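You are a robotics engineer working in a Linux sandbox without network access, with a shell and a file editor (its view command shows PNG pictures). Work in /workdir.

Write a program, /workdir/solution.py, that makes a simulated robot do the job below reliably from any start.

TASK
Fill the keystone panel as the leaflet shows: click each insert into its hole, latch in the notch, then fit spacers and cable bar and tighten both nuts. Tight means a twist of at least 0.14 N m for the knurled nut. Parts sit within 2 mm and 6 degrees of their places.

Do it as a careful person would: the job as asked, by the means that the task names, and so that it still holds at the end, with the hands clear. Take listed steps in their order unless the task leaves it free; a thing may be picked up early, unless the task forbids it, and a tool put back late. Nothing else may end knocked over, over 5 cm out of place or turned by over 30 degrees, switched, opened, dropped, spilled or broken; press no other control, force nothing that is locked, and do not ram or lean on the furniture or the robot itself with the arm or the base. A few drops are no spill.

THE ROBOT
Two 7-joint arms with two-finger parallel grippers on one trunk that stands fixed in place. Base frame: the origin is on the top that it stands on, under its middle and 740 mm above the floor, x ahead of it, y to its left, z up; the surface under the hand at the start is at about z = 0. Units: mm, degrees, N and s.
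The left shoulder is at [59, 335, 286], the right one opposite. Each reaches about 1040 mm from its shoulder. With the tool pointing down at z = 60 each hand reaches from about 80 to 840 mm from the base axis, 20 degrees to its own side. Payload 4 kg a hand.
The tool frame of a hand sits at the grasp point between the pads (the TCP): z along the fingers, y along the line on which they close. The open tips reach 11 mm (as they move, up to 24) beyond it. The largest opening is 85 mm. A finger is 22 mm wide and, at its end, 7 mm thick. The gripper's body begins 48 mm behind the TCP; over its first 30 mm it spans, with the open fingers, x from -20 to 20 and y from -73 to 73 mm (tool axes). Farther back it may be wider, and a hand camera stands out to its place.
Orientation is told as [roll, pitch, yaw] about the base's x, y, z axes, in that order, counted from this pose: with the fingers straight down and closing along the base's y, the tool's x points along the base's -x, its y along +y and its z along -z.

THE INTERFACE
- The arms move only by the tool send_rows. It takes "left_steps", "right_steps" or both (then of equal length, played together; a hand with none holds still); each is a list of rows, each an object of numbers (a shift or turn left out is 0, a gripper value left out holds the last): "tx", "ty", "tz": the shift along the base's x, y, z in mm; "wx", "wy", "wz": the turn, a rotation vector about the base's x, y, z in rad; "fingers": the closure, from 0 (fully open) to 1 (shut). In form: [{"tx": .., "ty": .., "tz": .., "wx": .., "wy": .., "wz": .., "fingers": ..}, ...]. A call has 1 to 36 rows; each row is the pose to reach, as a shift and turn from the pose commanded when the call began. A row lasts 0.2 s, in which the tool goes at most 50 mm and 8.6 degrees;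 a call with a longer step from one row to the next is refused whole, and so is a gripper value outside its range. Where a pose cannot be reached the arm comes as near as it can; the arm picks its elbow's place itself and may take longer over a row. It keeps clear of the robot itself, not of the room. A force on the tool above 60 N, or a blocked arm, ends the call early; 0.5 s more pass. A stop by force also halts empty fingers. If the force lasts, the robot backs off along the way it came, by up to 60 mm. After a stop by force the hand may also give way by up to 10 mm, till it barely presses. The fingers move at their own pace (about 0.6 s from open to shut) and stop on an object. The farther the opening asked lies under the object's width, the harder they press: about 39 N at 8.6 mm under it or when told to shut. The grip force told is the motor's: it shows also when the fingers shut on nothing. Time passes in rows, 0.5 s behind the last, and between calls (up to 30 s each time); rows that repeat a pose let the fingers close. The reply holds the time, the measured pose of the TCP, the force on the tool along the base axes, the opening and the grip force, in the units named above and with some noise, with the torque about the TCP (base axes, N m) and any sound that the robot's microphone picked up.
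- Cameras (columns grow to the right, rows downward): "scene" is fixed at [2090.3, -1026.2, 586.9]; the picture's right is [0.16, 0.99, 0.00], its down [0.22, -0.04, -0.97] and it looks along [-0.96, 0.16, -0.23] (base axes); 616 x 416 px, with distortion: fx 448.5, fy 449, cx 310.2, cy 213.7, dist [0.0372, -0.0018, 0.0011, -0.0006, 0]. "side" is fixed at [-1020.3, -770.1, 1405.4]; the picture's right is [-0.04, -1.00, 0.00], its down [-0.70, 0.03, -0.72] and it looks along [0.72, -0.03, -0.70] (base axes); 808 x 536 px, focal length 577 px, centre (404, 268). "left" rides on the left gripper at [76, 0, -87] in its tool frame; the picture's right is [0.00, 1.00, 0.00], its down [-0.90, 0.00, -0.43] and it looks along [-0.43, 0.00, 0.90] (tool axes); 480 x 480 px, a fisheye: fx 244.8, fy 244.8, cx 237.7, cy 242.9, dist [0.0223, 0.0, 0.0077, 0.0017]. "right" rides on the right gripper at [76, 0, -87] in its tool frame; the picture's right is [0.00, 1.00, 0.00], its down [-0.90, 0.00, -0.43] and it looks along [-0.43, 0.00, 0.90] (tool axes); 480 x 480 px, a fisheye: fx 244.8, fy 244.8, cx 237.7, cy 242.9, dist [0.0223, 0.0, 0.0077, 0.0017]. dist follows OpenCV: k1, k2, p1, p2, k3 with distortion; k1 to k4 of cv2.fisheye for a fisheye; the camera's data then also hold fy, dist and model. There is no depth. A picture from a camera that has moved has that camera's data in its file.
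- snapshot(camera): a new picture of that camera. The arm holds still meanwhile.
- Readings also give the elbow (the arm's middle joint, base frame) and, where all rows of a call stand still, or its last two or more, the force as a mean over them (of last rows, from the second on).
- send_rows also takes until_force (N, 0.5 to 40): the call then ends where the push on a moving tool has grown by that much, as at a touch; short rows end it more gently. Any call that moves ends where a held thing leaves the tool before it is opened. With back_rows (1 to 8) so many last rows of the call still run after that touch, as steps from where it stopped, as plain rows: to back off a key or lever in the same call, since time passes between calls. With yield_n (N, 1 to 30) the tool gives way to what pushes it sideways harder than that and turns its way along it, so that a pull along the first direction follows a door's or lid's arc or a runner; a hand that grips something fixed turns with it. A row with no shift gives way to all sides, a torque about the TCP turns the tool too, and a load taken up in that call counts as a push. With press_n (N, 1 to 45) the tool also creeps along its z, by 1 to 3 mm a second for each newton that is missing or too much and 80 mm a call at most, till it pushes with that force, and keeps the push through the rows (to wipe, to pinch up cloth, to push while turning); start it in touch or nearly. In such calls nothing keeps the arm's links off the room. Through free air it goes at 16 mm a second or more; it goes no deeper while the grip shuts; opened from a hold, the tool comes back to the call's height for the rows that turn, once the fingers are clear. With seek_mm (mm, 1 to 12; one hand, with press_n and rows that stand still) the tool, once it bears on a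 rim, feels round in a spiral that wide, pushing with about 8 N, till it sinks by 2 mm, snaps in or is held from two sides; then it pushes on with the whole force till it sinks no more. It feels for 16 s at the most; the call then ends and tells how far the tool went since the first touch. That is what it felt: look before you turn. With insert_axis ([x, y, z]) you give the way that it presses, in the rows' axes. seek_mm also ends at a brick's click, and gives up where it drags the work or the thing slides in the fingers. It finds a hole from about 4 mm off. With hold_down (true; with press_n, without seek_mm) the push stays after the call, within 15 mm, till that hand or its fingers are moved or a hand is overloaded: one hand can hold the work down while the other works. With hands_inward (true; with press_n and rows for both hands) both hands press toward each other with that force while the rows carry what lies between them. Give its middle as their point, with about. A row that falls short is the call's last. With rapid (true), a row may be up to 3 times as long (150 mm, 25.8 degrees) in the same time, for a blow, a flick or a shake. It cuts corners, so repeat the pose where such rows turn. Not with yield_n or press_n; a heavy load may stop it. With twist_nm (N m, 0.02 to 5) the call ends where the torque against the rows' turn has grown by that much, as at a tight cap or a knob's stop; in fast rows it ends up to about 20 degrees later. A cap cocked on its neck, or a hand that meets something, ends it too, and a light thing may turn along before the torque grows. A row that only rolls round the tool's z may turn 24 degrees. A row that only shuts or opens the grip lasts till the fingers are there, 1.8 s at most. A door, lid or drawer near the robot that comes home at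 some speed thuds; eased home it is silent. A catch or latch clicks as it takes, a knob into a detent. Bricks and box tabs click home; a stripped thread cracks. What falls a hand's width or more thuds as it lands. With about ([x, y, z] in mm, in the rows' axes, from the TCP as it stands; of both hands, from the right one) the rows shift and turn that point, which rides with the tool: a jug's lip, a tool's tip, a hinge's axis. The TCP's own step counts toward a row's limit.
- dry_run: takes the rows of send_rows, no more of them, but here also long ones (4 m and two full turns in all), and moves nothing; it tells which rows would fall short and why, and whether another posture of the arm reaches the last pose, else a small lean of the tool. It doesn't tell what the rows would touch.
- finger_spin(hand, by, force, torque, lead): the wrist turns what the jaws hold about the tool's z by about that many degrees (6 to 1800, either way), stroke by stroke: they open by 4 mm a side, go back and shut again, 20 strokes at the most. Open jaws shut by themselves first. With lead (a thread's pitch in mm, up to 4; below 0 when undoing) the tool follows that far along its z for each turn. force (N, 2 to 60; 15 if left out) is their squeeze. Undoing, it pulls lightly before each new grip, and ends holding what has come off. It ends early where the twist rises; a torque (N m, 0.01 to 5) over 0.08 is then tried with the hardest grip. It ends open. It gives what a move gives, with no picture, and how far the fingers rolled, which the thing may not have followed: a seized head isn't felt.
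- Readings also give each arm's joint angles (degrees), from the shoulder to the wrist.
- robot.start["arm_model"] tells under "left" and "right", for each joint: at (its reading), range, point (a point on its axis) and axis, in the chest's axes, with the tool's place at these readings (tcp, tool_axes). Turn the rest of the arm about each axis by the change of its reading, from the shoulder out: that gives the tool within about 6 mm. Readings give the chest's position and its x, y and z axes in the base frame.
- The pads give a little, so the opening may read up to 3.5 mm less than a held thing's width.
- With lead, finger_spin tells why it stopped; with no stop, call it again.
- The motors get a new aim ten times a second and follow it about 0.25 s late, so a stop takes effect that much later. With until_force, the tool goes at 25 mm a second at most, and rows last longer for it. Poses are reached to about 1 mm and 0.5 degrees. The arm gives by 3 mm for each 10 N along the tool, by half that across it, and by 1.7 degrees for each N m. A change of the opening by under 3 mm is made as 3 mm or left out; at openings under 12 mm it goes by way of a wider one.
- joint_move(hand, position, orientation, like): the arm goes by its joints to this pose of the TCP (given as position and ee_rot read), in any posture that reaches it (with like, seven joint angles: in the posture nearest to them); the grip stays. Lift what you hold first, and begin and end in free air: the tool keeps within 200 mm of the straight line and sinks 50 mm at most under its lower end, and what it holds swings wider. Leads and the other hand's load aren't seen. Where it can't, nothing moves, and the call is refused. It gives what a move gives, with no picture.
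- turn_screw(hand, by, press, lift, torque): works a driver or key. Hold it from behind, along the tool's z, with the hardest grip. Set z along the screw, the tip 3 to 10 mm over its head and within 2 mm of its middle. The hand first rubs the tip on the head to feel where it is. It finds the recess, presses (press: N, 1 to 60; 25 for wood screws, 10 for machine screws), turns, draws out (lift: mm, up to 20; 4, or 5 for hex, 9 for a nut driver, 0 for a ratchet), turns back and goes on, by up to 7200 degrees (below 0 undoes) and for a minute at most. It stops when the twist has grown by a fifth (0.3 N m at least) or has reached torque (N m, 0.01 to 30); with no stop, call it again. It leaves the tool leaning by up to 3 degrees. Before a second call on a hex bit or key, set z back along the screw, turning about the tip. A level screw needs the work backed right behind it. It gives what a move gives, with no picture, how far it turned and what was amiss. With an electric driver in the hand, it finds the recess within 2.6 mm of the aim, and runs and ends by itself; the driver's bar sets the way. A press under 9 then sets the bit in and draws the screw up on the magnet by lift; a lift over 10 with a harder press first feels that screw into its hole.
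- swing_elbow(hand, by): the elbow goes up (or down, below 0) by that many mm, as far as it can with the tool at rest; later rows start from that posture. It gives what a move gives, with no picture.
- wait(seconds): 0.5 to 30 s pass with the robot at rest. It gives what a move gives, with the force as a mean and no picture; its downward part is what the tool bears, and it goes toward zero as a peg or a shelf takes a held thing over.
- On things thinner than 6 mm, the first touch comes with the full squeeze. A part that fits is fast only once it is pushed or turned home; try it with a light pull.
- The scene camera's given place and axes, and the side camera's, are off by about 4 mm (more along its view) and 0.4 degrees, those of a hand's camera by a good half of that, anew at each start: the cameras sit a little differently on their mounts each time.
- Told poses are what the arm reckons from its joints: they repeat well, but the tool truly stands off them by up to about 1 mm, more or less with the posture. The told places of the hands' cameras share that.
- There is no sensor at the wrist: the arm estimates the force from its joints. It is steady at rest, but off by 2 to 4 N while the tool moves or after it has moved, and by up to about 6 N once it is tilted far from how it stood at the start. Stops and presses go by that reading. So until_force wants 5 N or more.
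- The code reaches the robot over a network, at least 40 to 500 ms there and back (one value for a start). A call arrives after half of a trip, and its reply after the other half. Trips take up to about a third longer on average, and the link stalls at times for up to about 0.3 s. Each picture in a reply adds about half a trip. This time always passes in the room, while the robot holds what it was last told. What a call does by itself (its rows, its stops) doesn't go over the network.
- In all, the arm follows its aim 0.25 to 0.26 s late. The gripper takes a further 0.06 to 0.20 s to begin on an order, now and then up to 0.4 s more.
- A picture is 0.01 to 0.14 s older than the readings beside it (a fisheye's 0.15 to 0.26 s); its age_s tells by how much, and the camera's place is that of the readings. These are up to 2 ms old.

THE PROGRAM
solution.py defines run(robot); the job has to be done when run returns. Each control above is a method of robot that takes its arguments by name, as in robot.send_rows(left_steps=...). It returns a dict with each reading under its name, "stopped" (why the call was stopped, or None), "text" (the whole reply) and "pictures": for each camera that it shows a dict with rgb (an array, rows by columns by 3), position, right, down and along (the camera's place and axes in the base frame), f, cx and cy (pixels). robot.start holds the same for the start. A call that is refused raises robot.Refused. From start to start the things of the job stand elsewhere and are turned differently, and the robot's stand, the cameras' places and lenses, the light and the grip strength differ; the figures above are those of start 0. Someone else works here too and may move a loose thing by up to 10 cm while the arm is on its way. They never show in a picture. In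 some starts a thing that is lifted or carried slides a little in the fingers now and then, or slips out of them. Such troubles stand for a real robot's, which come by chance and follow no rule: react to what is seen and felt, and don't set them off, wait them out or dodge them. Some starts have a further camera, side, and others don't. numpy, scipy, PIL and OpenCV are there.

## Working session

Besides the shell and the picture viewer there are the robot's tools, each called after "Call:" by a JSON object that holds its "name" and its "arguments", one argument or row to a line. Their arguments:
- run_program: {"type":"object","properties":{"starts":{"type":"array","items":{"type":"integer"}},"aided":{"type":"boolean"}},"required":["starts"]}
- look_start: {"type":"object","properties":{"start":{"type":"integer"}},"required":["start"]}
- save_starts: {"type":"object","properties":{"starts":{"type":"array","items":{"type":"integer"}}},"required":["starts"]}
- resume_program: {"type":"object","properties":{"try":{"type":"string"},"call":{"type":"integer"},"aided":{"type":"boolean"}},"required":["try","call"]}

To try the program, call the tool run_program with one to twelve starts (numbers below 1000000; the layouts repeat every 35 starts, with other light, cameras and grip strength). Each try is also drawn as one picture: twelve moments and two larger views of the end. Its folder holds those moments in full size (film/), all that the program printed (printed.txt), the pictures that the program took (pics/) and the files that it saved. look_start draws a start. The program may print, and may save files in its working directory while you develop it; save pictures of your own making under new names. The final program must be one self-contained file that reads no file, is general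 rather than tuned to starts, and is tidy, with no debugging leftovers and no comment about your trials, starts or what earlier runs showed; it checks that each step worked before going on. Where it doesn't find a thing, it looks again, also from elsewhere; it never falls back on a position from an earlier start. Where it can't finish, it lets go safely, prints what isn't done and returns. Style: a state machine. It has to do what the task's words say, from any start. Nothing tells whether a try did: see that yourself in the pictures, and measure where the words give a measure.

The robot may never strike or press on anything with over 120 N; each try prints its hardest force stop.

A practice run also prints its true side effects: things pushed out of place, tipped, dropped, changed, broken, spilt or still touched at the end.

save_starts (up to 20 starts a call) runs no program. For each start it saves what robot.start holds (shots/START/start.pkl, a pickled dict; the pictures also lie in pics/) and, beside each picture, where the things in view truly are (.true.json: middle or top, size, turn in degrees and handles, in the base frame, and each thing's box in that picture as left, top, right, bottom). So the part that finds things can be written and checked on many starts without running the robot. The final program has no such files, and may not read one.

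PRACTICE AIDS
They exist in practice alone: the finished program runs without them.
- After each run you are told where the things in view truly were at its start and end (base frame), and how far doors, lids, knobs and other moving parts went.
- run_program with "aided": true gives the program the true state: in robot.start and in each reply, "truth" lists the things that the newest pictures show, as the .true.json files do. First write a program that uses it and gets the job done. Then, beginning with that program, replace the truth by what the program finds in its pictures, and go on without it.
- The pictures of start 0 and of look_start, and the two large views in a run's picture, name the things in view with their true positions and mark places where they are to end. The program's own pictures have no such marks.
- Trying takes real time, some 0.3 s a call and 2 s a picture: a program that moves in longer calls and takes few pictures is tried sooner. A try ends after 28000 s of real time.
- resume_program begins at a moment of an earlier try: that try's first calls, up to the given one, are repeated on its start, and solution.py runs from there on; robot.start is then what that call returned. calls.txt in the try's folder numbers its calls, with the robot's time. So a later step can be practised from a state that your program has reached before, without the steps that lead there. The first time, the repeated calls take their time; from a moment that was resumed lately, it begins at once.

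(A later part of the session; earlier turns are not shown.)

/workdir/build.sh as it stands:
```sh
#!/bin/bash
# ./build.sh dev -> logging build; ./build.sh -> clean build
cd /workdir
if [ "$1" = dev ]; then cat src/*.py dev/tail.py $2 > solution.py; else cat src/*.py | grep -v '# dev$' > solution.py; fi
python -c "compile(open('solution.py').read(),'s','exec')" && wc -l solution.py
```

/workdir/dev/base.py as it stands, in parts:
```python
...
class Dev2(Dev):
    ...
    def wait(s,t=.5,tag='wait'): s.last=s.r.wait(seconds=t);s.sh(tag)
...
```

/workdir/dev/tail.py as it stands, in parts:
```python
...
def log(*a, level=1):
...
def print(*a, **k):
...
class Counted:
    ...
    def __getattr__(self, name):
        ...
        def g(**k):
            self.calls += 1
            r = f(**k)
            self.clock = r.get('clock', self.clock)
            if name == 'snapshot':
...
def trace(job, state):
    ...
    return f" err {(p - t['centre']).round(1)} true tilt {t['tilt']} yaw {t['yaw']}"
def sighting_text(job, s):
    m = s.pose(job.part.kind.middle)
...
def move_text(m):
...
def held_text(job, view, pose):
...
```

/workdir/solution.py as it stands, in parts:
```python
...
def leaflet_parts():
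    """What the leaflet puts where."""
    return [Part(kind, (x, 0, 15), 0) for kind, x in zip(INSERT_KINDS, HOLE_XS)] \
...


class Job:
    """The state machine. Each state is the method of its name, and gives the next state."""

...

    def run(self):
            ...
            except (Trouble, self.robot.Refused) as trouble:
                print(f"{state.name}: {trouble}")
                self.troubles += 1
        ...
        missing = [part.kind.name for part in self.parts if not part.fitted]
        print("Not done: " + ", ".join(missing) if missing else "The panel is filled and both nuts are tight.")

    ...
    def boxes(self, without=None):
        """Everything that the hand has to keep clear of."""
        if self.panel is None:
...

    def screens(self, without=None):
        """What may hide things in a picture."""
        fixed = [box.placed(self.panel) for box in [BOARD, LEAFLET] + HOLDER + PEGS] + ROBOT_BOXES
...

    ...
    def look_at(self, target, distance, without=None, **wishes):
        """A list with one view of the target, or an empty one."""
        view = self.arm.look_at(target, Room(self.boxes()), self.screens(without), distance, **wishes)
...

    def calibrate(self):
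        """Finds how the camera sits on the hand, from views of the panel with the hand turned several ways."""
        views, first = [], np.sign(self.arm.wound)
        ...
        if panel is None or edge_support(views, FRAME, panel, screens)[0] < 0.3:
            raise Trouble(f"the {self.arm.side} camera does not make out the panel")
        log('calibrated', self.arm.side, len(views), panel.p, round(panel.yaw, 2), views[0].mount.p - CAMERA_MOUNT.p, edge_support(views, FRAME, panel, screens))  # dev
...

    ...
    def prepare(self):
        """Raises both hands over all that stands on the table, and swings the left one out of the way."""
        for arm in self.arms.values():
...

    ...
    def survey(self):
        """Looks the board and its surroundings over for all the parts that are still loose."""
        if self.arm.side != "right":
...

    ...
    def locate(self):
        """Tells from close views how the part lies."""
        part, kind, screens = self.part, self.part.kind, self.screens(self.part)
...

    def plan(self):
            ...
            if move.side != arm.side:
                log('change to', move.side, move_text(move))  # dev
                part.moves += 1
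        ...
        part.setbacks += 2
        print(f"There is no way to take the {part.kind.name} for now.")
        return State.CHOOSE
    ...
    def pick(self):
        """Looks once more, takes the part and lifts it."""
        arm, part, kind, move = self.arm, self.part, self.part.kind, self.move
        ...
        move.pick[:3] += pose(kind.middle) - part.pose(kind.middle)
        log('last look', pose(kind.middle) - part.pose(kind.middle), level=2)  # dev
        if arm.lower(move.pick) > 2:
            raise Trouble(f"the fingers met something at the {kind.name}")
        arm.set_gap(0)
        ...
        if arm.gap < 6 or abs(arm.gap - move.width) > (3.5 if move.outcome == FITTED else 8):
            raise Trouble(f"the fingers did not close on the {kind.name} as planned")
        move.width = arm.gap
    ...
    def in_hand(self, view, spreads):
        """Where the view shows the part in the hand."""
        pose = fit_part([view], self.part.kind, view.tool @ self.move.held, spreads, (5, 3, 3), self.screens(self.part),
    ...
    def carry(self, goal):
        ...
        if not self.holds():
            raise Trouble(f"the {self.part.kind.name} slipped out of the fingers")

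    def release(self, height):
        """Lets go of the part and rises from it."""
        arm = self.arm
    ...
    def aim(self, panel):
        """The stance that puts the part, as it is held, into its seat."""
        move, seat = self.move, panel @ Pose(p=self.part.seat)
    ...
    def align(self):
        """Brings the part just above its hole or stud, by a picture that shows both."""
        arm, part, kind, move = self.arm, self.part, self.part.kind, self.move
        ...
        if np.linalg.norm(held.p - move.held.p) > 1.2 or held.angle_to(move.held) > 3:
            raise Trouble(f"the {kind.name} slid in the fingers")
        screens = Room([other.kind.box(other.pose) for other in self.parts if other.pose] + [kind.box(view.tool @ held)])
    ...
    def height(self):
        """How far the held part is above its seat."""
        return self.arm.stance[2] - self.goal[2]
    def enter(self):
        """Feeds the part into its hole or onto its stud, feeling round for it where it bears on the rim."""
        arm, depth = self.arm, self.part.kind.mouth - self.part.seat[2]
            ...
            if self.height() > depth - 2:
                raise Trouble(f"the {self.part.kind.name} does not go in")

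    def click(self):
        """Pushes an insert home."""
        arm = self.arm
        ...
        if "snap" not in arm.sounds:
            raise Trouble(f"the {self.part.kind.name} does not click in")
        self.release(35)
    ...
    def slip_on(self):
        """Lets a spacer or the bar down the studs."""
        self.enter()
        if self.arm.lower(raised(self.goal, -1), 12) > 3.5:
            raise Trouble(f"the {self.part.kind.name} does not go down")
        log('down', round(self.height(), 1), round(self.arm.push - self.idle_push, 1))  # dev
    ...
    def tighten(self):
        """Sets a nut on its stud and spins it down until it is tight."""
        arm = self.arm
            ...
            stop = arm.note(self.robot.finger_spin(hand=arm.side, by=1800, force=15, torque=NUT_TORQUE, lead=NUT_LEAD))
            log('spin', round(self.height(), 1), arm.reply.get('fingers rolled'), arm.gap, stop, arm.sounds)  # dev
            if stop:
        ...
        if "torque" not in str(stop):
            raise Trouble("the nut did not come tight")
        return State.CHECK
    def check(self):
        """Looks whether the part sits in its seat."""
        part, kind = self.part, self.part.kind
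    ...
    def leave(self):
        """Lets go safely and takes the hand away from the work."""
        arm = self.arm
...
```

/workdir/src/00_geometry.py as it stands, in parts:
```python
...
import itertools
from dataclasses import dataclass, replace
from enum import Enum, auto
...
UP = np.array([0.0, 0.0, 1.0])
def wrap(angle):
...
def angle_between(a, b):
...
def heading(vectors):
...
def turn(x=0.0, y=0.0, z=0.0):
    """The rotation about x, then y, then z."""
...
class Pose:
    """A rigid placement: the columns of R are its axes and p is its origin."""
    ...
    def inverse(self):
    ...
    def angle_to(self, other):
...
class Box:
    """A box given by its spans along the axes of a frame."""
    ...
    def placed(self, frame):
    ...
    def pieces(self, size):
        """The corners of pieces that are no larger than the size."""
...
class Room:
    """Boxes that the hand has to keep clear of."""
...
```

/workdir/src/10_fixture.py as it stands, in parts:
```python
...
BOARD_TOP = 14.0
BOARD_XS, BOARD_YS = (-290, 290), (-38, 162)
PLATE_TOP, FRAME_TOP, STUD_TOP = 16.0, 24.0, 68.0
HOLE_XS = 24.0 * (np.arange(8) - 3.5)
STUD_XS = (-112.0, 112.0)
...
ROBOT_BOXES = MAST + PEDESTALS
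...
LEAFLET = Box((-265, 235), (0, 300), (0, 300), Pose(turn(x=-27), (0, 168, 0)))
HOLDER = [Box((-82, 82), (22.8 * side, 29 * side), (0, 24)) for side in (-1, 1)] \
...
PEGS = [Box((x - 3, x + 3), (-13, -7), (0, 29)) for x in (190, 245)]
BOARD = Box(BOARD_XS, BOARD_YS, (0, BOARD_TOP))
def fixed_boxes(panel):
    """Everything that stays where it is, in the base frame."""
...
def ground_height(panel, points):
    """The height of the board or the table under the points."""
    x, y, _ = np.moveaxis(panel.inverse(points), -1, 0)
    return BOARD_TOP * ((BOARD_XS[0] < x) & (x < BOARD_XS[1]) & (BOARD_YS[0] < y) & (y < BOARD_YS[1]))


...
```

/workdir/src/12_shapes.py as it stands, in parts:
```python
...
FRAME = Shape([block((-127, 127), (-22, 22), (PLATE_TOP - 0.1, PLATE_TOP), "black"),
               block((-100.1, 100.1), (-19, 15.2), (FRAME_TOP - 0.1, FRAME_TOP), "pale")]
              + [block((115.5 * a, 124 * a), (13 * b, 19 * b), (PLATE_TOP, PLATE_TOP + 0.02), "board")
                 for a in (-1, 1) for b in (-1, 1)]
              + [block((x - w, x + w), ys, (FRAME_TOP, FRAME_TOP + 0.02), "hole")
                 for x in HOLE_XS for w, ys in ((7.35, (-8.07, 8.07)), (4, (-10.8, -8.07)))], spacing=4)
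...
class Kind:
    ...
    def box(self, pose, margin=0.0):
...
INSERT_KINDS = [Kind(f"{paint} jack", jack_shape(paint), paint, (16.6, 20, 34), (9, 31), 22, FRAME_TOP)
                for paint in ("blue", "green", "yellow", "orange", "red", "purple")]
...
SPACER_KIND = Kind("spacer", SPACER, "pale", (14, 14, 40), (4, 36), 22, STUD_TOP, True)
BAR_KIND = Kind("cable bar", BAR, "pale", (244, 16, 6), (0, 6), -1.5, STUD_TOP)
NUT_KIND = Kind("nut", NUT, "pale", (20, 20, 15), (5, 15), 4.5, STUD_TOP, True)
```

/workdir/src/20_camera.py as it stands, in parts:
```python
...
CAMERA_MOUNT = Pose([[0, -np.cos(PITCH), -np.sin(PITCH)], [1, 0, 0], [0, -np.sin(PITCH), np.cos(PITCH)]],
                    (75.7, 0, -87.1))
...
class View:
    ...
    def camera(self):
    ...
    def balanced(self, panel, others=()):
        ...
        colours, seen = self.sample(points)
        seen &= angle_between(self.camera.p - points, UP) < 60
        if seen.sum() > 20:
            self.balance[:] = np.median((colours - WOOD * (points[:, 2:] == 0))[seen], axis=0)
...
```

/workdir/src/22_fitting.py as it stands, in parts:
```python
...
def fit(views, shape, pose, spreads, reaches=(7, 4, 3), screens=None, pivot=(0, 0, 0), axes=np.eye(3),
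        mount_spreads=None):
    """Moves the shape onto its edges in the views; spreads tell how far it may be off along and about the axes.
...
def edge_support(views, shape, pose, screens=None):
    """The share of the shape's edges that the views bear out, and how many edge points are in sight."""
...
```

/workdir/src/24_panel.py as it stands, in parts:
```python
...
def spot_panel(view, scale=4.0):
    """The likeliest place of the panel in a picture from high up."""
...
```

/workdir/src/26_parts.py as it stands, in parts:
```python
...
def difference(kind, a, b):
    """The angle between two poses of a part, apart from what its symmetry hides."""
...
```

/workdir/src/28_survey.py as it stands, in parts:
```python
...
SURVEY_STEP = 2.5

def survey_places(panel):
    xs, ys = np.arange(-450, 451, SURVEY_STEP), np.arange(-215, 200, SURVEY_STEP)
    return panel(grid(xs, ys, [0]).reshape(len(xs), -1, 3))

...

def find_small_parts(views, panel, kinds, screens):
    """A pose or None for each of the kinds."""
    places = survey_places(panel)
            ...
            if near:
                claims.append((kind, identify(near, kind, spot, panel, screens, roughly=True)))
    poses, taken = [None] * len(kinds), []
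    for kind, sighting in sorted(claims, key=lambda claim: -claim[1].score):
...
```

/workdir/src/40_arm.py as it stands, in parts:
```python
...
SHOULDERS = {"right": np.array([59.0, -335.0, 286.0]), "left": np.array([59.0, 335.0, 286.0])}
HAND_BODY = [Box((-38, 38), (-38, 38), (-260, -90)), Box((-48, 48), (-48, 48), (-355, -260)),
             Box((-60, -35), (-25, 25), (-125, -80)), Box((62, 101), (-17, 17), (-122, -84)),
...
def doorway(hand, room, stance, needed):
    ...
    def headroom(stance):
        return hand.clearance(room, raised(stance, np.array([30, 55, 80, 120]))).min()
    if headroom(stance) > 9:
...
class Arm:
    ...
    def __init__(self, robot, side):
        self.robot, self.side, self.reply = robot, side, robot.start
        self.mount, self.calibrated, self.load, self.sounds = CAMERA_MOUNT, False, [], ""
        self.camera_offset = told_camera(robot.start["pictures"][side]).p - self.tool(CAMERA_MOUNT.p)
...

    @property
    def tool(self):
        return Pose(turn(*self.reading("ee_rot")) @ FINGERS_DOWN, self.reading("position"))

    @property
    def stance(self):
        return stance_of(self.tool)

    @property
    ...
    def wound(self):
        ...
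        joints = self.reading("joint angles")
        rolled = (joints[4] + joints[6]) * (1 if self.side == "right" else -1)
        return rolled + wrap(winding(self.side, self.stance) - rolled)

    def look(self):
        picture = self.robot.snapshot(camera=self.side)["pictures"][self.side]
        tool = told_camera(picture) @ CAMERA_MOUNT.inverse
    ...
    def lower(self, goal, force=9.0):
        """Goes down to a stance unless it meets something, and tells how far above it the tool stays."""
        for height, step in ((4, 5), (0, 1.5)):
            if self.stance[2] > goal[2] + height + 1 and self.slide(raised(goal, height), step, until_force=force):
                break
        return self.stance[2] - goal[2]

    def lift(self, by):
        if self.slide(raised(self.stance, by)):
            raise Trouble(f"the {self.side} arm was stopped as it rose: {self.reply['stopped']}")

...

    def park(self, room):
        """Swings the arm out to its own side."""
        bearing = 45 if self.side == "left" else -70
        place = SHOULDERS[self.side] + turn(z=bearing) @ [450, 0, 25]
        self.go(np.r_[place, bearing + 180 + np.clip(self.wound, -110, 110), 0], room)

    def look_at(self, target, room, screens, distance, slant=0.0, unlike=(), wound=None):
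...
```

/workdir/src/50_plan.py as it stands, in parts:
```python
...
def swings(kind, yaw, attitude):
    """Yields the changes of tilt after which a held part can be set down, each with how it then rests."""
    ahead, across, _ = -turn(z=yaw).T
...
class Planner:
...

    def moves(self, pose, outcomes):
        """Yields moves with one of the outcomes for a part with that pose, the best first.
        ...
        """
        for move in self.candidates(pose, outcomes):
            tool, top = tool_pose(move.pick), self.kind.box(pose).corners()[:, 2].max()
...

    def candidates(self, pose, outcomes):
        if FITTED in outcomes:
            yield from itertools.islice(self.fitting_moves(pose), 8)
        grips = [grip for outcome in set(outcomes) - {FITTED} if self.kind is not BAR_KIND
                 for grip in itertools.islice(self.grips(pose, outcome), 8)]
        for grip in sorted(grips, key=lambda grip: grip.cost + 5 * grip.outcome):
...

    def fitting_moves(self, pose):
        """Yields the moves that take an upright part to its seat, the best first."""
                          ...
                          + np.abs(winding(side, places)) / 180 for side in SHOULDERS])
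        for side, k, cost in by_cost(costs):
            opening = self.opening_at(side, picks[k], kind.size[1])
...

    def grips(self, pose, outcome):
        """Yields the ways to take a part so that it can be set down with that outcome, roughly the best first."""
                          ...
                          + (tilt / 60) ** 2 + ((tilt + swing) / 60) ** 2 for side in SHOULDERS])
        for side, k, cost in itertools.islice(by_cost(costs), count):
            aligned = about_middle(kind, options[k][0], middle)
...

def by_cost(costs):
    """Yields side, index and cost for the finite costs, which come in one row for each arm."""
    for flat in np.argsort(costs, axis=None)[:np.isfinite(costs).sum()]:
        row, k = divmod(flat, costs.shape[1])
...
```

View /workdir/pics/m.png

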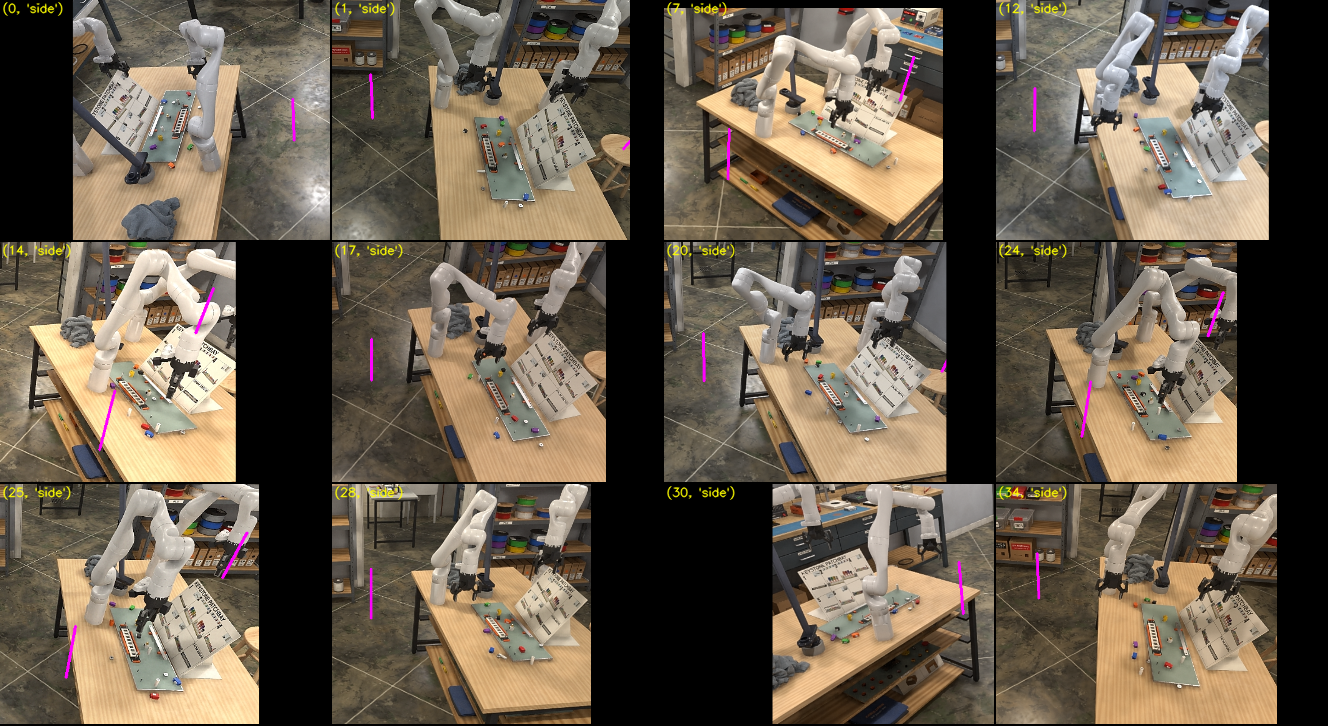

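```bash
cd /workdir && python - <<'E'
def sub(f,a,b,n=1):
    s=open(f).read(); assert a in s,(f,a); open(f,'w').write(s.replace(a,b,n))
f='src/40_arm.py'
sub(f,"np.array([30, 55, 80, 120])","np.array([50, 85, 120])")
sub(f,'''HAND_BODY = [''','''MIRROR = {"right": 1, "left": -1}       # the sense in which the rolling joints count
PARKING = {"right": -70, "left": 45}    # bearings from the shoulders
HAND_BODY = [''')
sub(f,'''rolled = (joints[4] + joints[6]) * (1 if self.side == "right" else -1)''','''rolled = (joints[4] + joints[6]) * MIRROR[self.side]''')
sub(f,'''    def look(self):
''','''    @property
    def twisted(self):
        """Whether the shoulder or the wrist has flipped over."""
        joints, bearing = self.reading("joint angles"), heading(wrist_of(self.side, self.stance))
        return abs(wrap(joints[0] - bearing * MIRROR[self.side])) > 75 or joints[5] < 0

    def look(self):
''')
sub(f,'''        for height, step in ((4, 5), (0, 1.5)):
            if self.stance[2] > goal[2] + height + 1 and self.slide(raised(goal, height), step, until_force=force):
                break
        return self.stance[2] - goal[2]
''','''        for height, step in ((4, 5), (0, 1.5)):
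            while (before := self.stance[2]) > goal[2] + height + 1:
                if not self.slide(raised(goal, height), step, until_force=force):
                    break
                if before - self.stance[2] < 2 or self.push - idle_push > force / 2:
                    return self.stance[2] - goal[2]
        return self.stance[2] - goal[2]
''')
sub(f,'''tells how far above it the tool stays."""
''','''tells how far above it the tool stays."""
        idle_push = self.push
''')
sub(f,'''    def park(self, room):
        """Swings the arm out to its own side."""
        bearing = 45 if self.side == "left" else -70
        place = SHOULDERS[self.side] + turn(z=bearing) @ [450, 0, 25]
        self.go(np.r_[place, bearing + 180 + np.clip(self.wound, -110, 110), 0], room)
''','''    def aloft(self, bearing, height):
        """A stance at that bearing from the shoulder and that height over it, in which the arm is at ease."""
        place = SHOULDERS[self.side] + turn(z=bearing) @ [450, 0, height]
        return np.r_[place, bearing + 180 + np.clip(self.wound, -110, 110), 0]

    def park(self, room):
        """Swings the arm out to its own side."""
        self.go(self.aloft(PARKING[self.side], 25), room)

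    def straighten(self, room):
        """Goes by the joints, high above the table, into the posture with the elbow up."""
        bearing = heading(wrist_of(self.side, self.stance))
        way = self.way_to(self.aloft(bearing, 70), room)
        if way is None:
            self.lift(max(340 - self.stance[2], 10))
        else:
            self.follow(way, room)
        bearing = -15 * MIRROR[self.side]
        goal = self.aloft(bearing, 70)
        like = [-15, 25, 0, 75, 0, 80, winding(self.side, goal) * MIRROR[self.side]]
        if self.note(self.robot.joint_move(hand=self.side, position=goal[:3].tolist(),
                                           orientation=[0, 0, float(wrap(goal[3]))], like=list(map(float, like)))):
            raise Trouble(f"the {self.side} arm was stopped: {self.reply['stopped']}")
        log('straightened', self.reading("joint angles"))  # dev
''')
f='src/50_plan.py'
sub(f,"def moves(self, pose, outcomes):","def moves(self, pose, outcomes, sides=SHOULDERS):")
sub(f,"for move in self.candidates(pose, outcomes):","for move in self.candidates(pose, outcomes, sides):")
sub(f,"def candidates(self, pose, outcomes):","def candidates(self, pose, outcomes, sides):")
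sub(f,"itertools.islice(self.fitting_moves(pose), 8)","itertools.islice(self.fitting_moves(pose, sides), 8)")
sub(f,"itertools.islice(self.grips(pose, outcome), 8)","itertools.islice(self.grips(pose, outcome, sides), 8)")
sub(f,"def fitting_moves(self, pose):","def fitting_moves(self, pose, sides=SHOULDERS):")
sub(f,"def grips(self, pose, outcome):","def grips(self, pose, outcome, sides=SHOULDERS):")
sub(f,"in by_cost(costs):","in by_cost(costs, sides):")
sub(f,"islice(by_cost(costs), count)","islice(by_cost(costs, sides), count)")
sub(f,'''def by_cost(costs):
    """Yields side, index and cost for the finite costs, which come in one row for each arm."""
''','''def by_cost(costs, sides):
    """Yields side, index and cost for the finite costs of those sides; they come in one row for each arm."""
    costs = np.where([[side in sides] for side in SHOULDERS], costs, np.inf)
''')
sub('src/00_geometry.py','import dataclass, replace','import dataclass, field, replace')
sub('src/10_fixture.py','''    """The height of the board or the table under the points."""
    x, y, _ = np.moveaxis(panel.inverse(points), -1, 0)
    return BOARD_TOP * ((BOARD_XS[0] < x) & (x < BOARD_XS[1]) & (BOARD_YS[0] < y) & (y < BOARD_YS[1]))
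''','''    """The height of the panel, the board or the table under the points."""
    x, y, _ = np.moveaxis(panel.inverse(points), -1, 0)
    on_board = (BOARD_XS[0] < x) & (x < BOARD_XS[1]) & (BOARD_YS[0] < y) & (y < BOARD_YS[1])
    return np.where((abs(x) < 100) & (abs(y) < 29), FRAME_TOP, BOARD_TOP * on_board)
''')
f='src/28_survey.py'
sub(f,'''def survey_places(panel):
    xs, ys = np.arange(-450, 451, SURVEY_STEP), np.arange(-215, 200, SURVEY_STEP)
''','''def survey_places(panel):
    xs, ys = np.arange(-480, 481, SURVEY_STEP), np.arange(-250, 200, SURVEY_STEP)
''')
sub(f,'''def find_small_parts(views, panel, kinds, screens):
    """A pose or None for each of the kinds."""''','''def find_small_parts(views, panel, kinds, screens, disproved):
    """A pose or None for each of the kinds. Pairs of kind and place that a close look has disproved come last."""''')
sub(f,'''                claims.append((kind, identify(near, kind, spot, panel, screens, roughly=True)))
''','''                sighting = identify(near, kind, spot, panel, screens, roughly=True)
                sighting.score -= 1000 * sum(other is kind and np.linalg.norm(sighting.pose(kind.middle) - where) < 15
                                             for other, where in disproved)
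                claims.append((kind, sighting))
''')
E
cat > src/60_job.py <<'E'


# ---------------------------------------------------------------- the job

NUT_TORQUE, NUT_LEAD = 0.22, 0.8
MOST_MOVES, MOST_SETBACKS, MOST_TROUBLES = 16, 9, 40
ANY_OUTCOME = range(UPSIDE_DOWN + 1)


class State(Enum):
    PREPARE = auto()
    FIND_PANEL = auto()
    SURVEY = auto()
    CHOOSE = auto()
    LOCATE = auto()
    PLAN = auto()
    PICK = auto()
    SET_DOWN = auto()
    ALIGN = auto()
    CLICK = auto()
    SLIP_ON = auto()
    TIGHTEN = auto()
    CHECK = auto()
    PRESS = auto()
    RECOVER = auto()
    LEAVE = auto()
    DONE = auto()


@dataclass(eq=False)
class Part:
    kind: Kind
    seat: tuple                     # in the panel frame
    step: int                       # parts of the same step may be fitted in any order
    pose: Pose = None               # None while it is not known
    fitted: bool = False
    outcomes: range = ANY_OUTCOME   # those that would be a gain over its last move
    spent: set = field(default_factory=set)     # the arms that cannot get at it where it is
    moves: int = 0
    presses: int = 0
    setbacks: int = 0


def leaflet_parts():
    """What the leaflet puts where."""
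    return [Part(kind, (x, 0, 15), 0) for kind, x in zip(INSERT_KINDS, HOLE_XS)] \
        + [Part(SPACER_KIND, (x, 0, PLATE_TOP), 1) for x in STUD_XS] + [Part(BAR_KIND, (0, 0, 56), 2)] \
        + [Part(NUT_KIND, (x, 0, 62), 3) for x in STUD_XS]


class Job:
    """The state machine. Each state is the method of its name, and gives the next state."""

    def __init__(self, robot):
        self.robot, self.parts = robot, leaflet_parts()
        self.arms = {side: Arm(robot, side) for side in SHOULDERS}
        self.arm, self.panel, self.surveys, self.surveyed, self.disproved = self.arms["right"], None, 0, False, []
        self.due = self.part = self.move = self.goal = None
        self.views, self.idle_push, self.troubles = [], 0.0, 0

    def run(self):
        state = State.PREPARE
        while state is not State.DONE:
            trace(self, state)  # dev
            try:
                state = getattr(self, state.name.lower())()
            except (Trouble, self.robot.Refused) as trouble:
                print(f"{state.name}: {trouble}")
                self.troubles += 1
                state = State.DONE if state is State.LEAVE else State.RECOVER
        missing = [part.kind.name for part in self.parts if not part.fitted]
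        print("Not done: " + ", ".join(missing) if missing else "The panel is filled and both nuts are tight.")

    # ------------------------------------------------------------ what is known

    def seat_of(self, part):
        return self.panel @ Pose(p=part.seat)

    def boxes(self, without=None):
        """Everything that the hand has to keep clear of."""
        if self.panel is None:
            return ROBOT_BOXES + [Box((-2000, 2000), (-2000, 2000), (0, 275))]
        boxes = fixed_boxes(self.panel) + [part.kind.box(part.pose, 0.3 if part.fitted else 2.5)
                                           for part in self.parts if part.pose and part is not without]
        return boxes if self.surveyed else boxes + [Box((-480, 480), (-250, 170), (0, 60), self.panel)]

    @property
    def room(self):
        return Room(self.boxes())

    def screens(self, without=None):
        """What may hide things in a picture."""
        fixed = [box.placed(self.panel) for box in [BOARD, LEAFLET] + HOLDER + PEGS] + ROBOT_BOXES
        return Room(fixed + [part.kind.box(part.pose) for part in self.parts if part.pose and part is not without])

    def balanced(self, view, without=None):
        others = [part for part in self.parts if part.pose and part is not without]
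        return view.balanced(self.panel, [(np.vstack([part.kind.box(part.pose, 1).pieces(45) for part in others]),
                                           set().union(*(part.kind.shape.palette for part in others)))] if others else ())

    def look_at(self, target, distance, without=None, **wishes):
        """A list with one view of the target, or an empty one."""
        if self.arm.twisted:
            self.arm.straighten(self.room)
        view = self.arm.look_at(target, self.room, self.screens(without), distance, **wishes)
        return [self.balanced(view, without)] if view else []

    def calibrate(self):
        """Finds how the camera sits on the hand, from views of the panel with the hand turned several ways."""
        views, first = [], np.sign(self.arm.wound)
        for wound, x, distance in ((100, 50, 175), (100, -50, 115), (30, -50, 175), (0, 50, 115), (-30, 0, 215),
                                   (-100, -50, 175), (-100, 50, 115)):
            views += self.look_at(self.panel([x, 25, 50]), distance, wound=wound * first, slant=15, unlike=views[-1:])
        screens = self.screens()
        panel = fit(views, FRAME, self.panel, (5, 5, 0.1, 0.02, 0.02, 3), (10, 7, 4, 3, 3, 3), screens,
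                    mount_spreads=(3, 3, 3, 0.4, 0.4, 0.4)) if len(views) > 3 else None
        if panel is None or edge_support(views, FRAME, panel, screens)[0] < 0.3:
            raise Trouble(f"the {self.arm.side} camera does not make out the panel")
        log('calibrated', self.arm.side, len(views), panel.p, round(panel.yaw, 2), views[0].mount.p - CAMERA_MOUNT.p, edge_support(views, FRAME, panel, screens))  # dev
        self.panel = Pose(turn(z=panel.yaw), panel.p * [1, 1, 0])
        self.arm.mount, self.arm.calibrated = views[0].mount, True

    def work_with(self, side):
        """Makes that arm the working one; the other waits at its own side."""
        if side != self.arm.side:
            self.arm.park(self.room)
            self.arm = self.arms[side]
        if not self.arm.calibrated:
            self.calibrate()

    # ------------------------------------------------------------ finding things

    def prepare(self):
        """Raises both hands over all that stands on the table, and swings the left one out of the way."""
        for arm in self.arms.values():
            if arm.stance[2] < 315:
                arm.lift(320 - arm.stance[2])
        for arm in self.arms["left"], self.arms["right"]:
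            if arm.twisted:
                arm.straighten(self.room)
            if arm is not self.arm:
                arm.park(self.room)
        return State.FIND_PANEL

    def find_panel(self):
        for stance in ((440, -200, 320, -90, 0), (520, -330, 320, -130, 0), (400, -60, 320, -90, 0),
                       (440, -560, 320, -180, 0)):
            self.arm.go(np.array(stance, float), self.room)
            view = self.arm.look()
            panel = spot_panel(view)
            panel = fit([view.balanced(panel)], FRAME, panel, (5, 5, 0.1, 0.1, 0.1, 3), (5, 3, 3))
            log('panel', panel.p, round(panel.yaw, 1), edge_support([view], FRAME, panel))  # dev
            if edge_support([view], FRAME, panel)[0] > 0.38:
                self.panel = panel
                return State.SURVEY
        raise Trouble("the panel was not found")

    def survey(self):
        """Looks the board and its surroundings over for all the parts that are still loose."""
        loose, views, self.surveyed = [part for part in self.parts if not part.fitted], [], False
        small = [part for part in loose if part.kind is not BAR_KIND]
        self.work_with("right")
        shift = np.array([35 * ((self.surveys + 1) % 3 - 1), 0, 0])
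        self.surveys += 1
        for xs, ys, slant in ((range(-280, 281, 140), (-40, 100), 0), (range(-360, 361, 180), (-140, 60), 20)):
            for part in loose:
                part.pose, part.spent = None, set()
            stops = [(x, ys[0], 26) for x in xs] + [(x, ys[1], 26) for x in xs[::-1]]
            for stop in self.panel(stops + shift):
                views += self.look_at(stop, 220, slant=slant)
            if len(views) < 3:
                raise Trouble("the arm finds no places to look from")
            for part in set(loose) - set(small):
                part.pose = find_bar([self.balanced(view) for view in views], self.panel, self.screens())
            poses = find_small_parts([self.balanced(view) for view in views], self.panel, [part.kind for part in small],
                                     self.screens(), self.disproved)
            for part, pose in zip(small, poses):
                part.pose = pose
            if all(part.pose for part in loose):
                break
        for first, second in zip(small, small[1:]):
            if first.kind is second.kind and second.pose and (first.pose.p - second.pose.p) @ self.panel.R[:, 0] > 0:
                first.pose, second.pose = second.pose, first.pose
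        log('survey', len(views), [(part.kind.name[:3], part.pose and tuple(self.panel.inverse(part.pose(part.kind.middle)).round().astype(int).tolist())) for part in loose])  # dev
        self.surveyed = True
        return State.CHOOSE

    def choose(self):
        """Takes on the next part of the present step.

        Parts close to the panel go first, while there is still room, and one that has given trouble waits.
        """
        pending = [part for part in self.parts if not part.fitted]
        pending = [part for part in pending if part.step == pending[0].step
                   and part.moves < MOST_MOVES and part.setbacks < MOST_SETBACKS]
        if not pending:
            return State.LEAVE
        if not any(part.pose for part in pending):
            for part in pending:
                part.setbacks += 2
            return State.SURVEY
        self.due = self.part = min((part for part in pending if part.pose), key=lambda part: (
            part.setbacks // 3, np.any(np.abs(self.panel.inverse(part.pose.p)[:2]) > (110, 65))))
        return State.LOCATE

    def locate(self):
        """Tells from close views how the part lies."""
        part, kind, screens = self.part, self.part.kind, self.screens(self.part)
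        self.work_with(self.arm.side)
        spot, self.views, sighting = part.pose(kind.middle), [], None
        for count, along in enumerate((-70, 70, 0, -70, 70), 1):
            target = part.pose(kind.middle + [along * (kind is BAR_KIND), 0, 0])
            self.views += self.look_at(target, 125, part, slant=30, unlike=self.views)
            if len(self.views) >= min(3, count + 1):
                sighting = identify(self.views, kind, spot, self.panel, screens) if kind is not BAR_KIND \
                    else refitted(self.views, kind, part.pose, (4, 4, 2, 1, 1, 2), screens)
                log('sighting', sighting_text(self, sighting))  # dev
                if sighting.fill < 0 or sighting.lead > 45 and sighting.edges > 0.36:
                    break
            elif count > len(self.views) + 1:
                break
        if sighting is None:
            part.spent.add(self.arm.side)
            return State.PLAN
        if sighting.fill < 0.2 or sighting.edges < 0.25:
            self.disproved.append((kind, spot))
            raise Trouble(f"the {kind.name} is not where it was last seen")
        part.pose = sighting.pose
        return State.PLAN

    def options(self, part):
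        """Yields the moves that the arms might make with the part, the best first."""
        arm_costs = {"right": 0.0, "left": 8.0} if self.arm.side == "right" else {"right": 2.0, "left": 1.5}
        barred, sides = {FITTED} if part is not self.due else set(), set(SHOULDERS) - part.spent
        gains = set(part.outcomes)
        for outcomes, thorough in ((gains, False), (set(ANY_OUTCOME) - gains, False), (set(ANY_OUTCOME), True)):
            planner = Planner(part.kind, self.seat_of(part), self.panel, self.boxes(part), arm_costs, thorough)
            yield from planner.moves(part.pose, outcomes - barred, sides)

    def plan(self):
        """Settles on the best move that an arm can really make, and goes above the part."""
        part, arm, room = self.part, self.arm, self.room
        for count, move in enumerate(itertools.islice(self.options(part), 30)):
            if move.side != arm.side and count == 0:
                log('change to', move.side, move_text(move))  # dev
                part.moves += 1
                self.work_with(move.side)
                return State.LOCATE
            if move.side == arm.side:
                way = arm.way_to(move.above_pick, room, [move.pick, move.above_pick, move.way, move.place], move.opening)
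                if way is not None:
                    log('move', move_text(move))  # dev
                    self.move = move
                    part.moves += 1
                    arm.set_gap(move.opening)
                    arm.follow(way, room)
                    return State.PICK
        if arm.side not in part.spent:
            part.spent.add(arm.side)
            return State.PLAN
        print(f"There is no way to take the {part.kind.name} for now.")
        part.setbacks, part.spent = part.setbacks + 3, set()
        return self.clear_round(part)

    def clear_round(self, part):
        """Takes on a part of a later step that stands in the way, if there is one."""
        for other in self.parts:
            if other.step > self.due.step and other.pose and other.kind is not BAR_KIND and other.setbacks < 3 \
                    and np.linalg.norm(other.pose(other.kind.middle) - part.pose(part.kind.middle)) < 70:
                self.part = other
                return State.LOCATE
        return State.CHOOSE

    # ------------------------------------------------------------ handling a part

    def pick(self):
        """Looks once more, takes the part and lifts it."""
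        arm, part, kind, move = self.arm, self.part, self.part.kind, self.move
        view, screens = self.balanced(arm.look(), part), self.screens(part)
        sighting = judge([view], kind, part.pose, patches_of([view], kind, part.pose), screens)
        if sighting.fill < -0.2:
            raise Trouble(f"the {kind.name} has moved")
        pose = fit_part([view, view] + self.views, kind, part.pose, (1, 1, 0.5, 1, 1, 2), (3, 3), screens)
        move.pick[:3] += pose(kind.middle) - part.pose(kind.middle)
        log('last look', pose(kind.middle) - part.pose(kind.middle), round(sighting.fill, 2), round(sighting.edges, 2))  # dev
        if arm.lower(move.pick) > 2:
            raise Trouble(f"the fingers met something at the {kind.name}")
        arm.set_gap(0)
        log('grip', arm.gap, round(move.width, 1), (arm.stance - move.pick)[:3])  # dev
        if arm.gap < 6 or abs(arm.gap - move.width) > (3.5 if move.outcome == FITTED else 8):
            raise Trouble(f"the fingers did not close on the {kind.name} as planned")
        move.width = arm.gap
        move.held = Pose(p=arm.tool.inverse(move.pick[:3]) * [1, 0, 1]) @ move.held
        if move.outcome == FITTED:
            move.held = self.in_hand(self.balanced(arm.look(), part), (1, 0.7, 0.1, 0.3, 0.7, 0.7))
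        part.pose, part.spent, arm.load = None, set(), [kind.box(move.held)]
        arm.lift(move.above_pick[2] - arm.stance[2])
        return State.ALIGN if move.outcome == FITTED else State.SET_DOWN

    def in_hand(self, view, spreads):
        """Where the view shows the part in the hand."""
        pose = fit_part([view], self.part.kind, view.tool @ self.move.held, spreads, (5, 3, 3), self.screens(self.part),
                        view.tool.R)
        log('in hand', held_text(self, view, pose))  # dev
        return view.tool.inverse @ pose

    def holds(self):
        return bool(self.arm.load) and self.arm.gap > 0.5 * self.move.width

    def carry(self, goal):
        self.arm.go(goal, self.room)
        if not self.holds():
            raise Trouble(f"the {self.part.kind.name} slipped out of the fingers")

    def release(self, height):
        """Lets go of the part and rises from it."""
        arm = self.arm
        arm.ease(self.idle_push)
        self.part.pose, arm.load = arm.tool @ self.move.held, []
        arm.set_gap(self.move.opening)
        arm.lift(height)

    def set_down(self):
        """Stands or lays the part down, to take it anew from there."""
        part, move = self.part, self.move
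        self.carry(move.above_place)
        self.idle_push = self.arm.push
        left = self.arm.lower(raised(move.place, -0.5), 7)
        log('set down', round(left, 1), round(self.arm.push - self.idle_push, 1))  # dev
        if left > 9:
            self.surveyed = False
            raise Trouble(f"something is in the way of the {part.kind.name}")
        self.release(move.above_place[2] - self.arm.stance[2] + 10)
        part.outcomes = range(move.outcome)
        return State.SURVEY if not self.surveyed else State.LOCATE if part is self.due else State.CHOOSE

    def aim(self, panel):
        """The stance that puts the part, as it is held, into its seat."""
        move, seat = self.move, panel @ Pose(p=self.part.seat)
        stance = move.place if self.part.kind.is_round else stance_of(seat @ move.held.inverse)
        if abs(wrap(stance[3] - move.place[3])) > 90:
            stance = stance_of(seat @ Pose(turn(z=180)) @ move.held.inverse)
        return stances_with(move.held.p, seat.p, *stance[3:])

    def align(self):
        """Brings the part just above its hole or stud, by a picture that shows both."""
        arm, part, kind, move = self.arm, self.part, self.part.kind, self.move
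        depth = kind.mouth - part.seat[2]
        self.carry(move.above_place)
        if arm.lower(raised(self.aim(self.panel), depth + 8)) > 3:
            self.surveyed = False
            raise Trouble(f"something is in the way of the {kind.name}")
        view = self.balanced(arm.look())
        held = self.in_hand(view, (1.5, 0.3, 1.5, 0.3, 5, 0.5))
        if np.linalg.norm(held.p - move.held.p) > 1.2 or held.angle_to(move.held) > 3:
            raise Trouble(f"the {kind.name} slid in the fingers")
        screens = Room([other.kind.box(other.pose) for other in self.parts if other.pose] + [kind.box(view.tool @ held)])
        panel = fit([view], FRAME, self.panel, (1.5, 1.5, 0.1, 0.02, 0.02, 0.5), (4, 3, 3), screens, part.seat)
        log('panel', panel(part.seat) - self.panel(part.seat), round(wrap(panel.yaw - self.panel.yaw), 2), np.array(edge_support([view], FRAME, panel, screens)))  # dev
        self.goal, self.idle_push = self.aim(panel), arm.push
        for height in (4, 2):
            arm.slide(raised(self.goal, depth + height), 1.5)
        log('aimed', wrap(arm.stance - self.goal - [0, 0, depth, 0, 0]))  # dev
        return {NUT_KIND: State.TIGHTEN, SPACER_KIND: State.SLIP_ON, BAR_KIND: State.SLIP_ON}.get(kind, State.CLICK)

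    def height(self):
        """How far the held part is above its seat."""
        return self.arm.stance[2] - self.goal[2]

    def enter(self):
        """Feeds the part into its hole or onto its stud, feeling round for it where it bears on the rim."""
        arm, depth = self.arm, self.part.kind.mouth - self.part.seat[2]
        for _ in range(2):
            if self.height() > depth - 2 and arm.push - self.idle_push < 5:
                arm.slide(raised(self.goal, depth - 6), 1.0, until_force=9)
                log('entered', round(depth - self.height(), 1), round(arm.push - self.idle_push, 1), (arm.stance - self.goal)[:2])  # dev
        if self.height() > depth - 2:
            arm.send([{}] * 3, press_n=10, seek_mm=3, insert_axis=[0, 0, -1])
            log('sought', round(depth - self.height(), 1), (arm.stance - self.goal)[:2], arm.reply['stopped'])  # dev
            self.goal[:2] = arm.stance[:2]
        if self.height() > depth - 2 or not self.holds():
            raise Trouble(f"the {self.part.kind.name} does not go in")

    def click(self):
        """Pushes an insert home."""
        arm = self.arm
        arm.sounds = ""
        self.enter()
        for force in (22, 30, 40):
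            if "snap" not in arm.sounds:
                arm.slide(raised(self.goal, -GIVE * force - 2), 1.0, until_force=max(force - arm.push + self.idle_push, 5))
                log('pushed', round(self.height(), 1), round(arm.push - self.idle_push, 1), arm.sounds)  # dev
        if "snap" not in arm.sounds and self.height() > 0.5:
            raise Trouble(f"the {self.part.kind.name} does not click in")
        self.release(35)
        return State.CHECK

    def slip_on(self):
        """Lets a spacer or the bar down the studs."""
        self.enter()
        if self.arm.lower(raised(self.goal, -1), 12) > 3.5:
            raise Trouble(f"the {self.part.kind.name} does not go down")
        log('down', round(self.height(), 1), round(self.arm.push - self.idle_push, 1))  # dev
        self.release(45)
        return State.CHECK

    def tighten(self):
        """Sets a nut on its stud and spins it down until it is tight."""
        arm = self.arm
        arm.slide(raised(self.goal, 3.5), 0.7, until_force=6)
        log('nut on', round(self.height(), 1), round(arm.push - self.idle_push, 1), (arm.stance - self.goal)[:2])  # dev
        if not self.holds():
            raise Trouble("the nut slipped out of the fingers")
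        arm.ease(self.idle_push)
        self.part.pose, arm.load, arm.sounds = self.seat_of(self.part), [], ""
        for _ in range(5):
            stop = arm.note(self.robot.finger_spin(hand=arm.side, by=1800, force=15, torque=NUT_TORQUE, lead=NUT_LEAD))
            log('spin', round(self.height(), 1), arm.reply.get('fingers rolled'), arm.gap, stop, arm.sounds, arm.reading('torque'))  # dev
            if stop:
                break
        arm.lift(35)
        if "torque" not in str(stop):
            raise Trouble("the nut did not come tight")
        return State.CHECK

    def check(self):
        """Looks whether the part sits in its seat."""
        part, kind, seat, screens = self.part, self.part.kind, self.seat_of(self.part), self.screens(self.part)
        part.pose, views, sighting = seat, [], None
        spreads = (1.5, 1.5, 2, 5, 5, 3) if kind in INSERT_KINDS else (1, 1, 2, 1, 1, 1)
        for along in (-80, 80, -80, 80):
            views += self.look_at(seat(1.8 * kind.middle + [along * (kind is BAR_KIND), 0, 0]), 120, part, slant=25,
                                  unlike=views)
            if len(views) > 1:
                sighting = refitted(views, kind, seat, spreads, screens)
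                off = np.linalg.norm(sighting.pose(kind.middle) - seat(kind.middle))
                log('check', sighting_text(self, sighting), round(off, 1), round(difference(kind, sighting.pose, seat), 1))  # dev
                if sighting.edges > 0.3 and off < 2 and difference(kind, sighting.pose, seat) < 4.5:
                    part.fitted = True
                    return State.CHOOSE
        if sighting and sighting.edges < 0.25:
            part.pose = None
            raise Trouble(f"the {kind.name} is not in its seat")
        if not kind.is_round and part.presses < 2:
            return State.PRESS
        print(f"The {kind.name} may sit askew.")
        part.fitted = True
        return State.CHOOSE

    def press(self):
        """Presses a part that stands proud or askew down with the shut fingertips."""
        arm, part = self.arm, self.part
        part.presses += 1
        stance = stances_with(TIP_POINT, self.seat_of(part)(2 * part.kind.middle), *self.goal[3:])
        arm.go(raised(stance, 30), self.room)
        arm.set_gap(0)
        self.idle_push = arm.push
        arm.lower(raised(stance, 3))
        arm.slide(raised(stance, -12), 1.0, until_force=25)
        log('pressed', round(arm.stance[2] - stance[2], 1), round(arm.push - self.idle_push, 1), arm.sounds)  # dev
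        arm.ease(self.idle_push)
        arm.lift(35)
        arm.set_gap(self.move.opening)
        return State.CHECK

    # ------------------------------------------------------------ when something went wrong, and at the end

    def recover(self):
        """Puts a held part back where it came from, or backs away with an empty hand and looks round anew."""
        arm, part, move = self.arm, self.part, self.move
        if self.troubles > (MOST_TROUBLES if self.panel else 2):
            return State.LEAVE
        arm.note(self.robot.wait(seconds=0.5))
        if self.panel is None:
            return State.PREPARE
        if part and not part.fitted:
            part.setbacks += 1
        if self.holds():
            arm.lift(max(move.above_place[2] - arm.stance[2], 10))
            if arm.twisted or move.place is move.pick:
                arm.straighten(self.room)
            move.place, move.above_place, move.outcome = move.pick, move.above_pick, len(ANY_OUTCOME)
            return State.SET_DOWN
        arm.load = []
        if arm.gap < 30:
            arm.set_gap(max(arm.gap + 8, 20))
        arm.lift(max(95 - arm.stance[2], 10))
        return State.SURVEY

    def leave(self):
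        """Lets go safely and takes the hand away from the work."""
        arm = self.arm
        if self.holds():
            self.idle_push = arm.push
            arm.lower(raised(arm.stance, -arm.tool(TIP_POINT)[2]), 7)
            self.release(40)
        if arm.stance[2] < 160:
            arm.lift(170 - arm.stance[2])
        return State.DONE


def run(robot):
    Job(robot).run()
E
python - <<'E'
def sub(f,a,b,n=1):
    s=open(f).read(); assert a in s,(f,a); open(f,'w').write(s.replace(a,b,n))
sub('/workdir/dev/tail.py',"            self.calls += 1\n","            self.calls += 1\n            if self.calls > 2600: raise SystemError('too many calls')\n")
sub('/workdir/src/10_fixture.py','','')
sub('/workdir/src/20_camera.py','''        seen &= angle_between(self.camera.p - points, UP) < 60
''','''        seen &= (angle_between(self.camera.p - points, UP) < 60) & (points[:, 2] <= BOARD_TOP)
''')
sub('/workdir/dev/t_survey.py','','')
E
cat dev/t_survey.py; ./build.sh dev
```

```text
exec(open('/workdir/dev/load.py').read())
LEVEL=int(sys.argv[1])
for r in RUNS:
    if len(sys.argv)>2 and not r.endswith('start'+sys.argv[2]): continue
    V,T,P=loadc(r);S=[v for v in V if v.tag=='survey'];t0=time.time();scr=Room(fixed_boxes(P))
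    bar=find_bar(S,P,scr);t1=time.time()
    for v in S: v.balanced(P,[(BAR_KIND.box(bar,1).pieces(45),('pale','metal','hole'))])
    kinds=INSERT_KINDS+[SPACER_KIND]*2+[NUT_KIND]*2
    poses=find_small_parts(S,P,kinds,scr)
    o=f'{r[-3:]} {t1-t0:.1f} {time.time()-t1:.1f} bar {P.inverse(bar.p).round(1)} {wrap(bar.yaw-P.yaw):.1f} |'
    for k,p in zip(kinds,poses):
        if p is None: o+=f' {k.name}:NONE';continue
        c=p(k.middle);t=min([t for t in T if k.name.split()[-1] in t['name']],key=lambda t:np.linalg.norm(t['centre']-c))
        d=np.linalg.norm(t['centre']-c);dt=abs(angle_between(p.R[:,2],UP)-t['tilt'])
        o+=f" {k.name[:3]}:{d:.0f}"+(f'/T{dt:.0f}' if dt>15 and not(k is SPACER_KIND and dt>170) else '')
    print(o)
1975 solution.py
```

```bash
cd /workdir && python - <<'E'
def sub(f,a,b,n=1):
    s=open(f).read(); assert a in s,(f,a); open(f,'w').write(s.replace(a,b,n))
f='src/60_job.py'
sub(f,'''            if len(self.views) >= min(3, count + 1):
''','''            if len(self.views) < count:
                break
            if count >= 3:
''')
sub(f,'''            elif count > len(self.views) + 1:
                break
''','')
sub('dev/t_survey.py','kinds,scr)','kinds,scr,[])')
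E
cat > dev/brief.py <<'E'
"""python dev/brief.py RUN : the unusual lines of each try's log"""
import glob,sys,re,os
for d in sorted(glob.glob(f'/workdir/runs/{sys.argv[1]}*'),key=lambda s:int(s.split('start')[1])):
    L=open(d+'/log.txt').read().splitlines();s=int(d.split('start')[1]);state='';out=[];dry=0;n={}
    for i,l in enumerate(L):
        if l[:1].isupper(): state=l;n[l.split()[0]]=n.get(l.split()[0],0)+1
        w=l.split()
        if not w: continue
        if w[0]=='dry': dry+=1
        if l.startswith('!!') and 'is filled' not in l or w[0] in('sought','pressed','straightened'): out.append(f'  {i+1}: {" ".join(state.split()[:6])[:40]} | {l.strip()[:150]}')
    print(f'start {s} (layout {s%35}) {"OK" if any("is filled" in l for l in L) else "FAILED"} dry {dry} surveys {n.get("SURVEY")} picks {n.get("PICK")} changes {sum("change to" in l for l in L)} |',' '.join(state.split()[-20:]).split('call')[-1].split('J[')[0])
    print('\n'.join(out[:int(sys.argv[2]) if len(sys.argv)>2 else 8]),end='\n' if out else '')
E
./build.sh dev
```

```text
1975 solution.py
```

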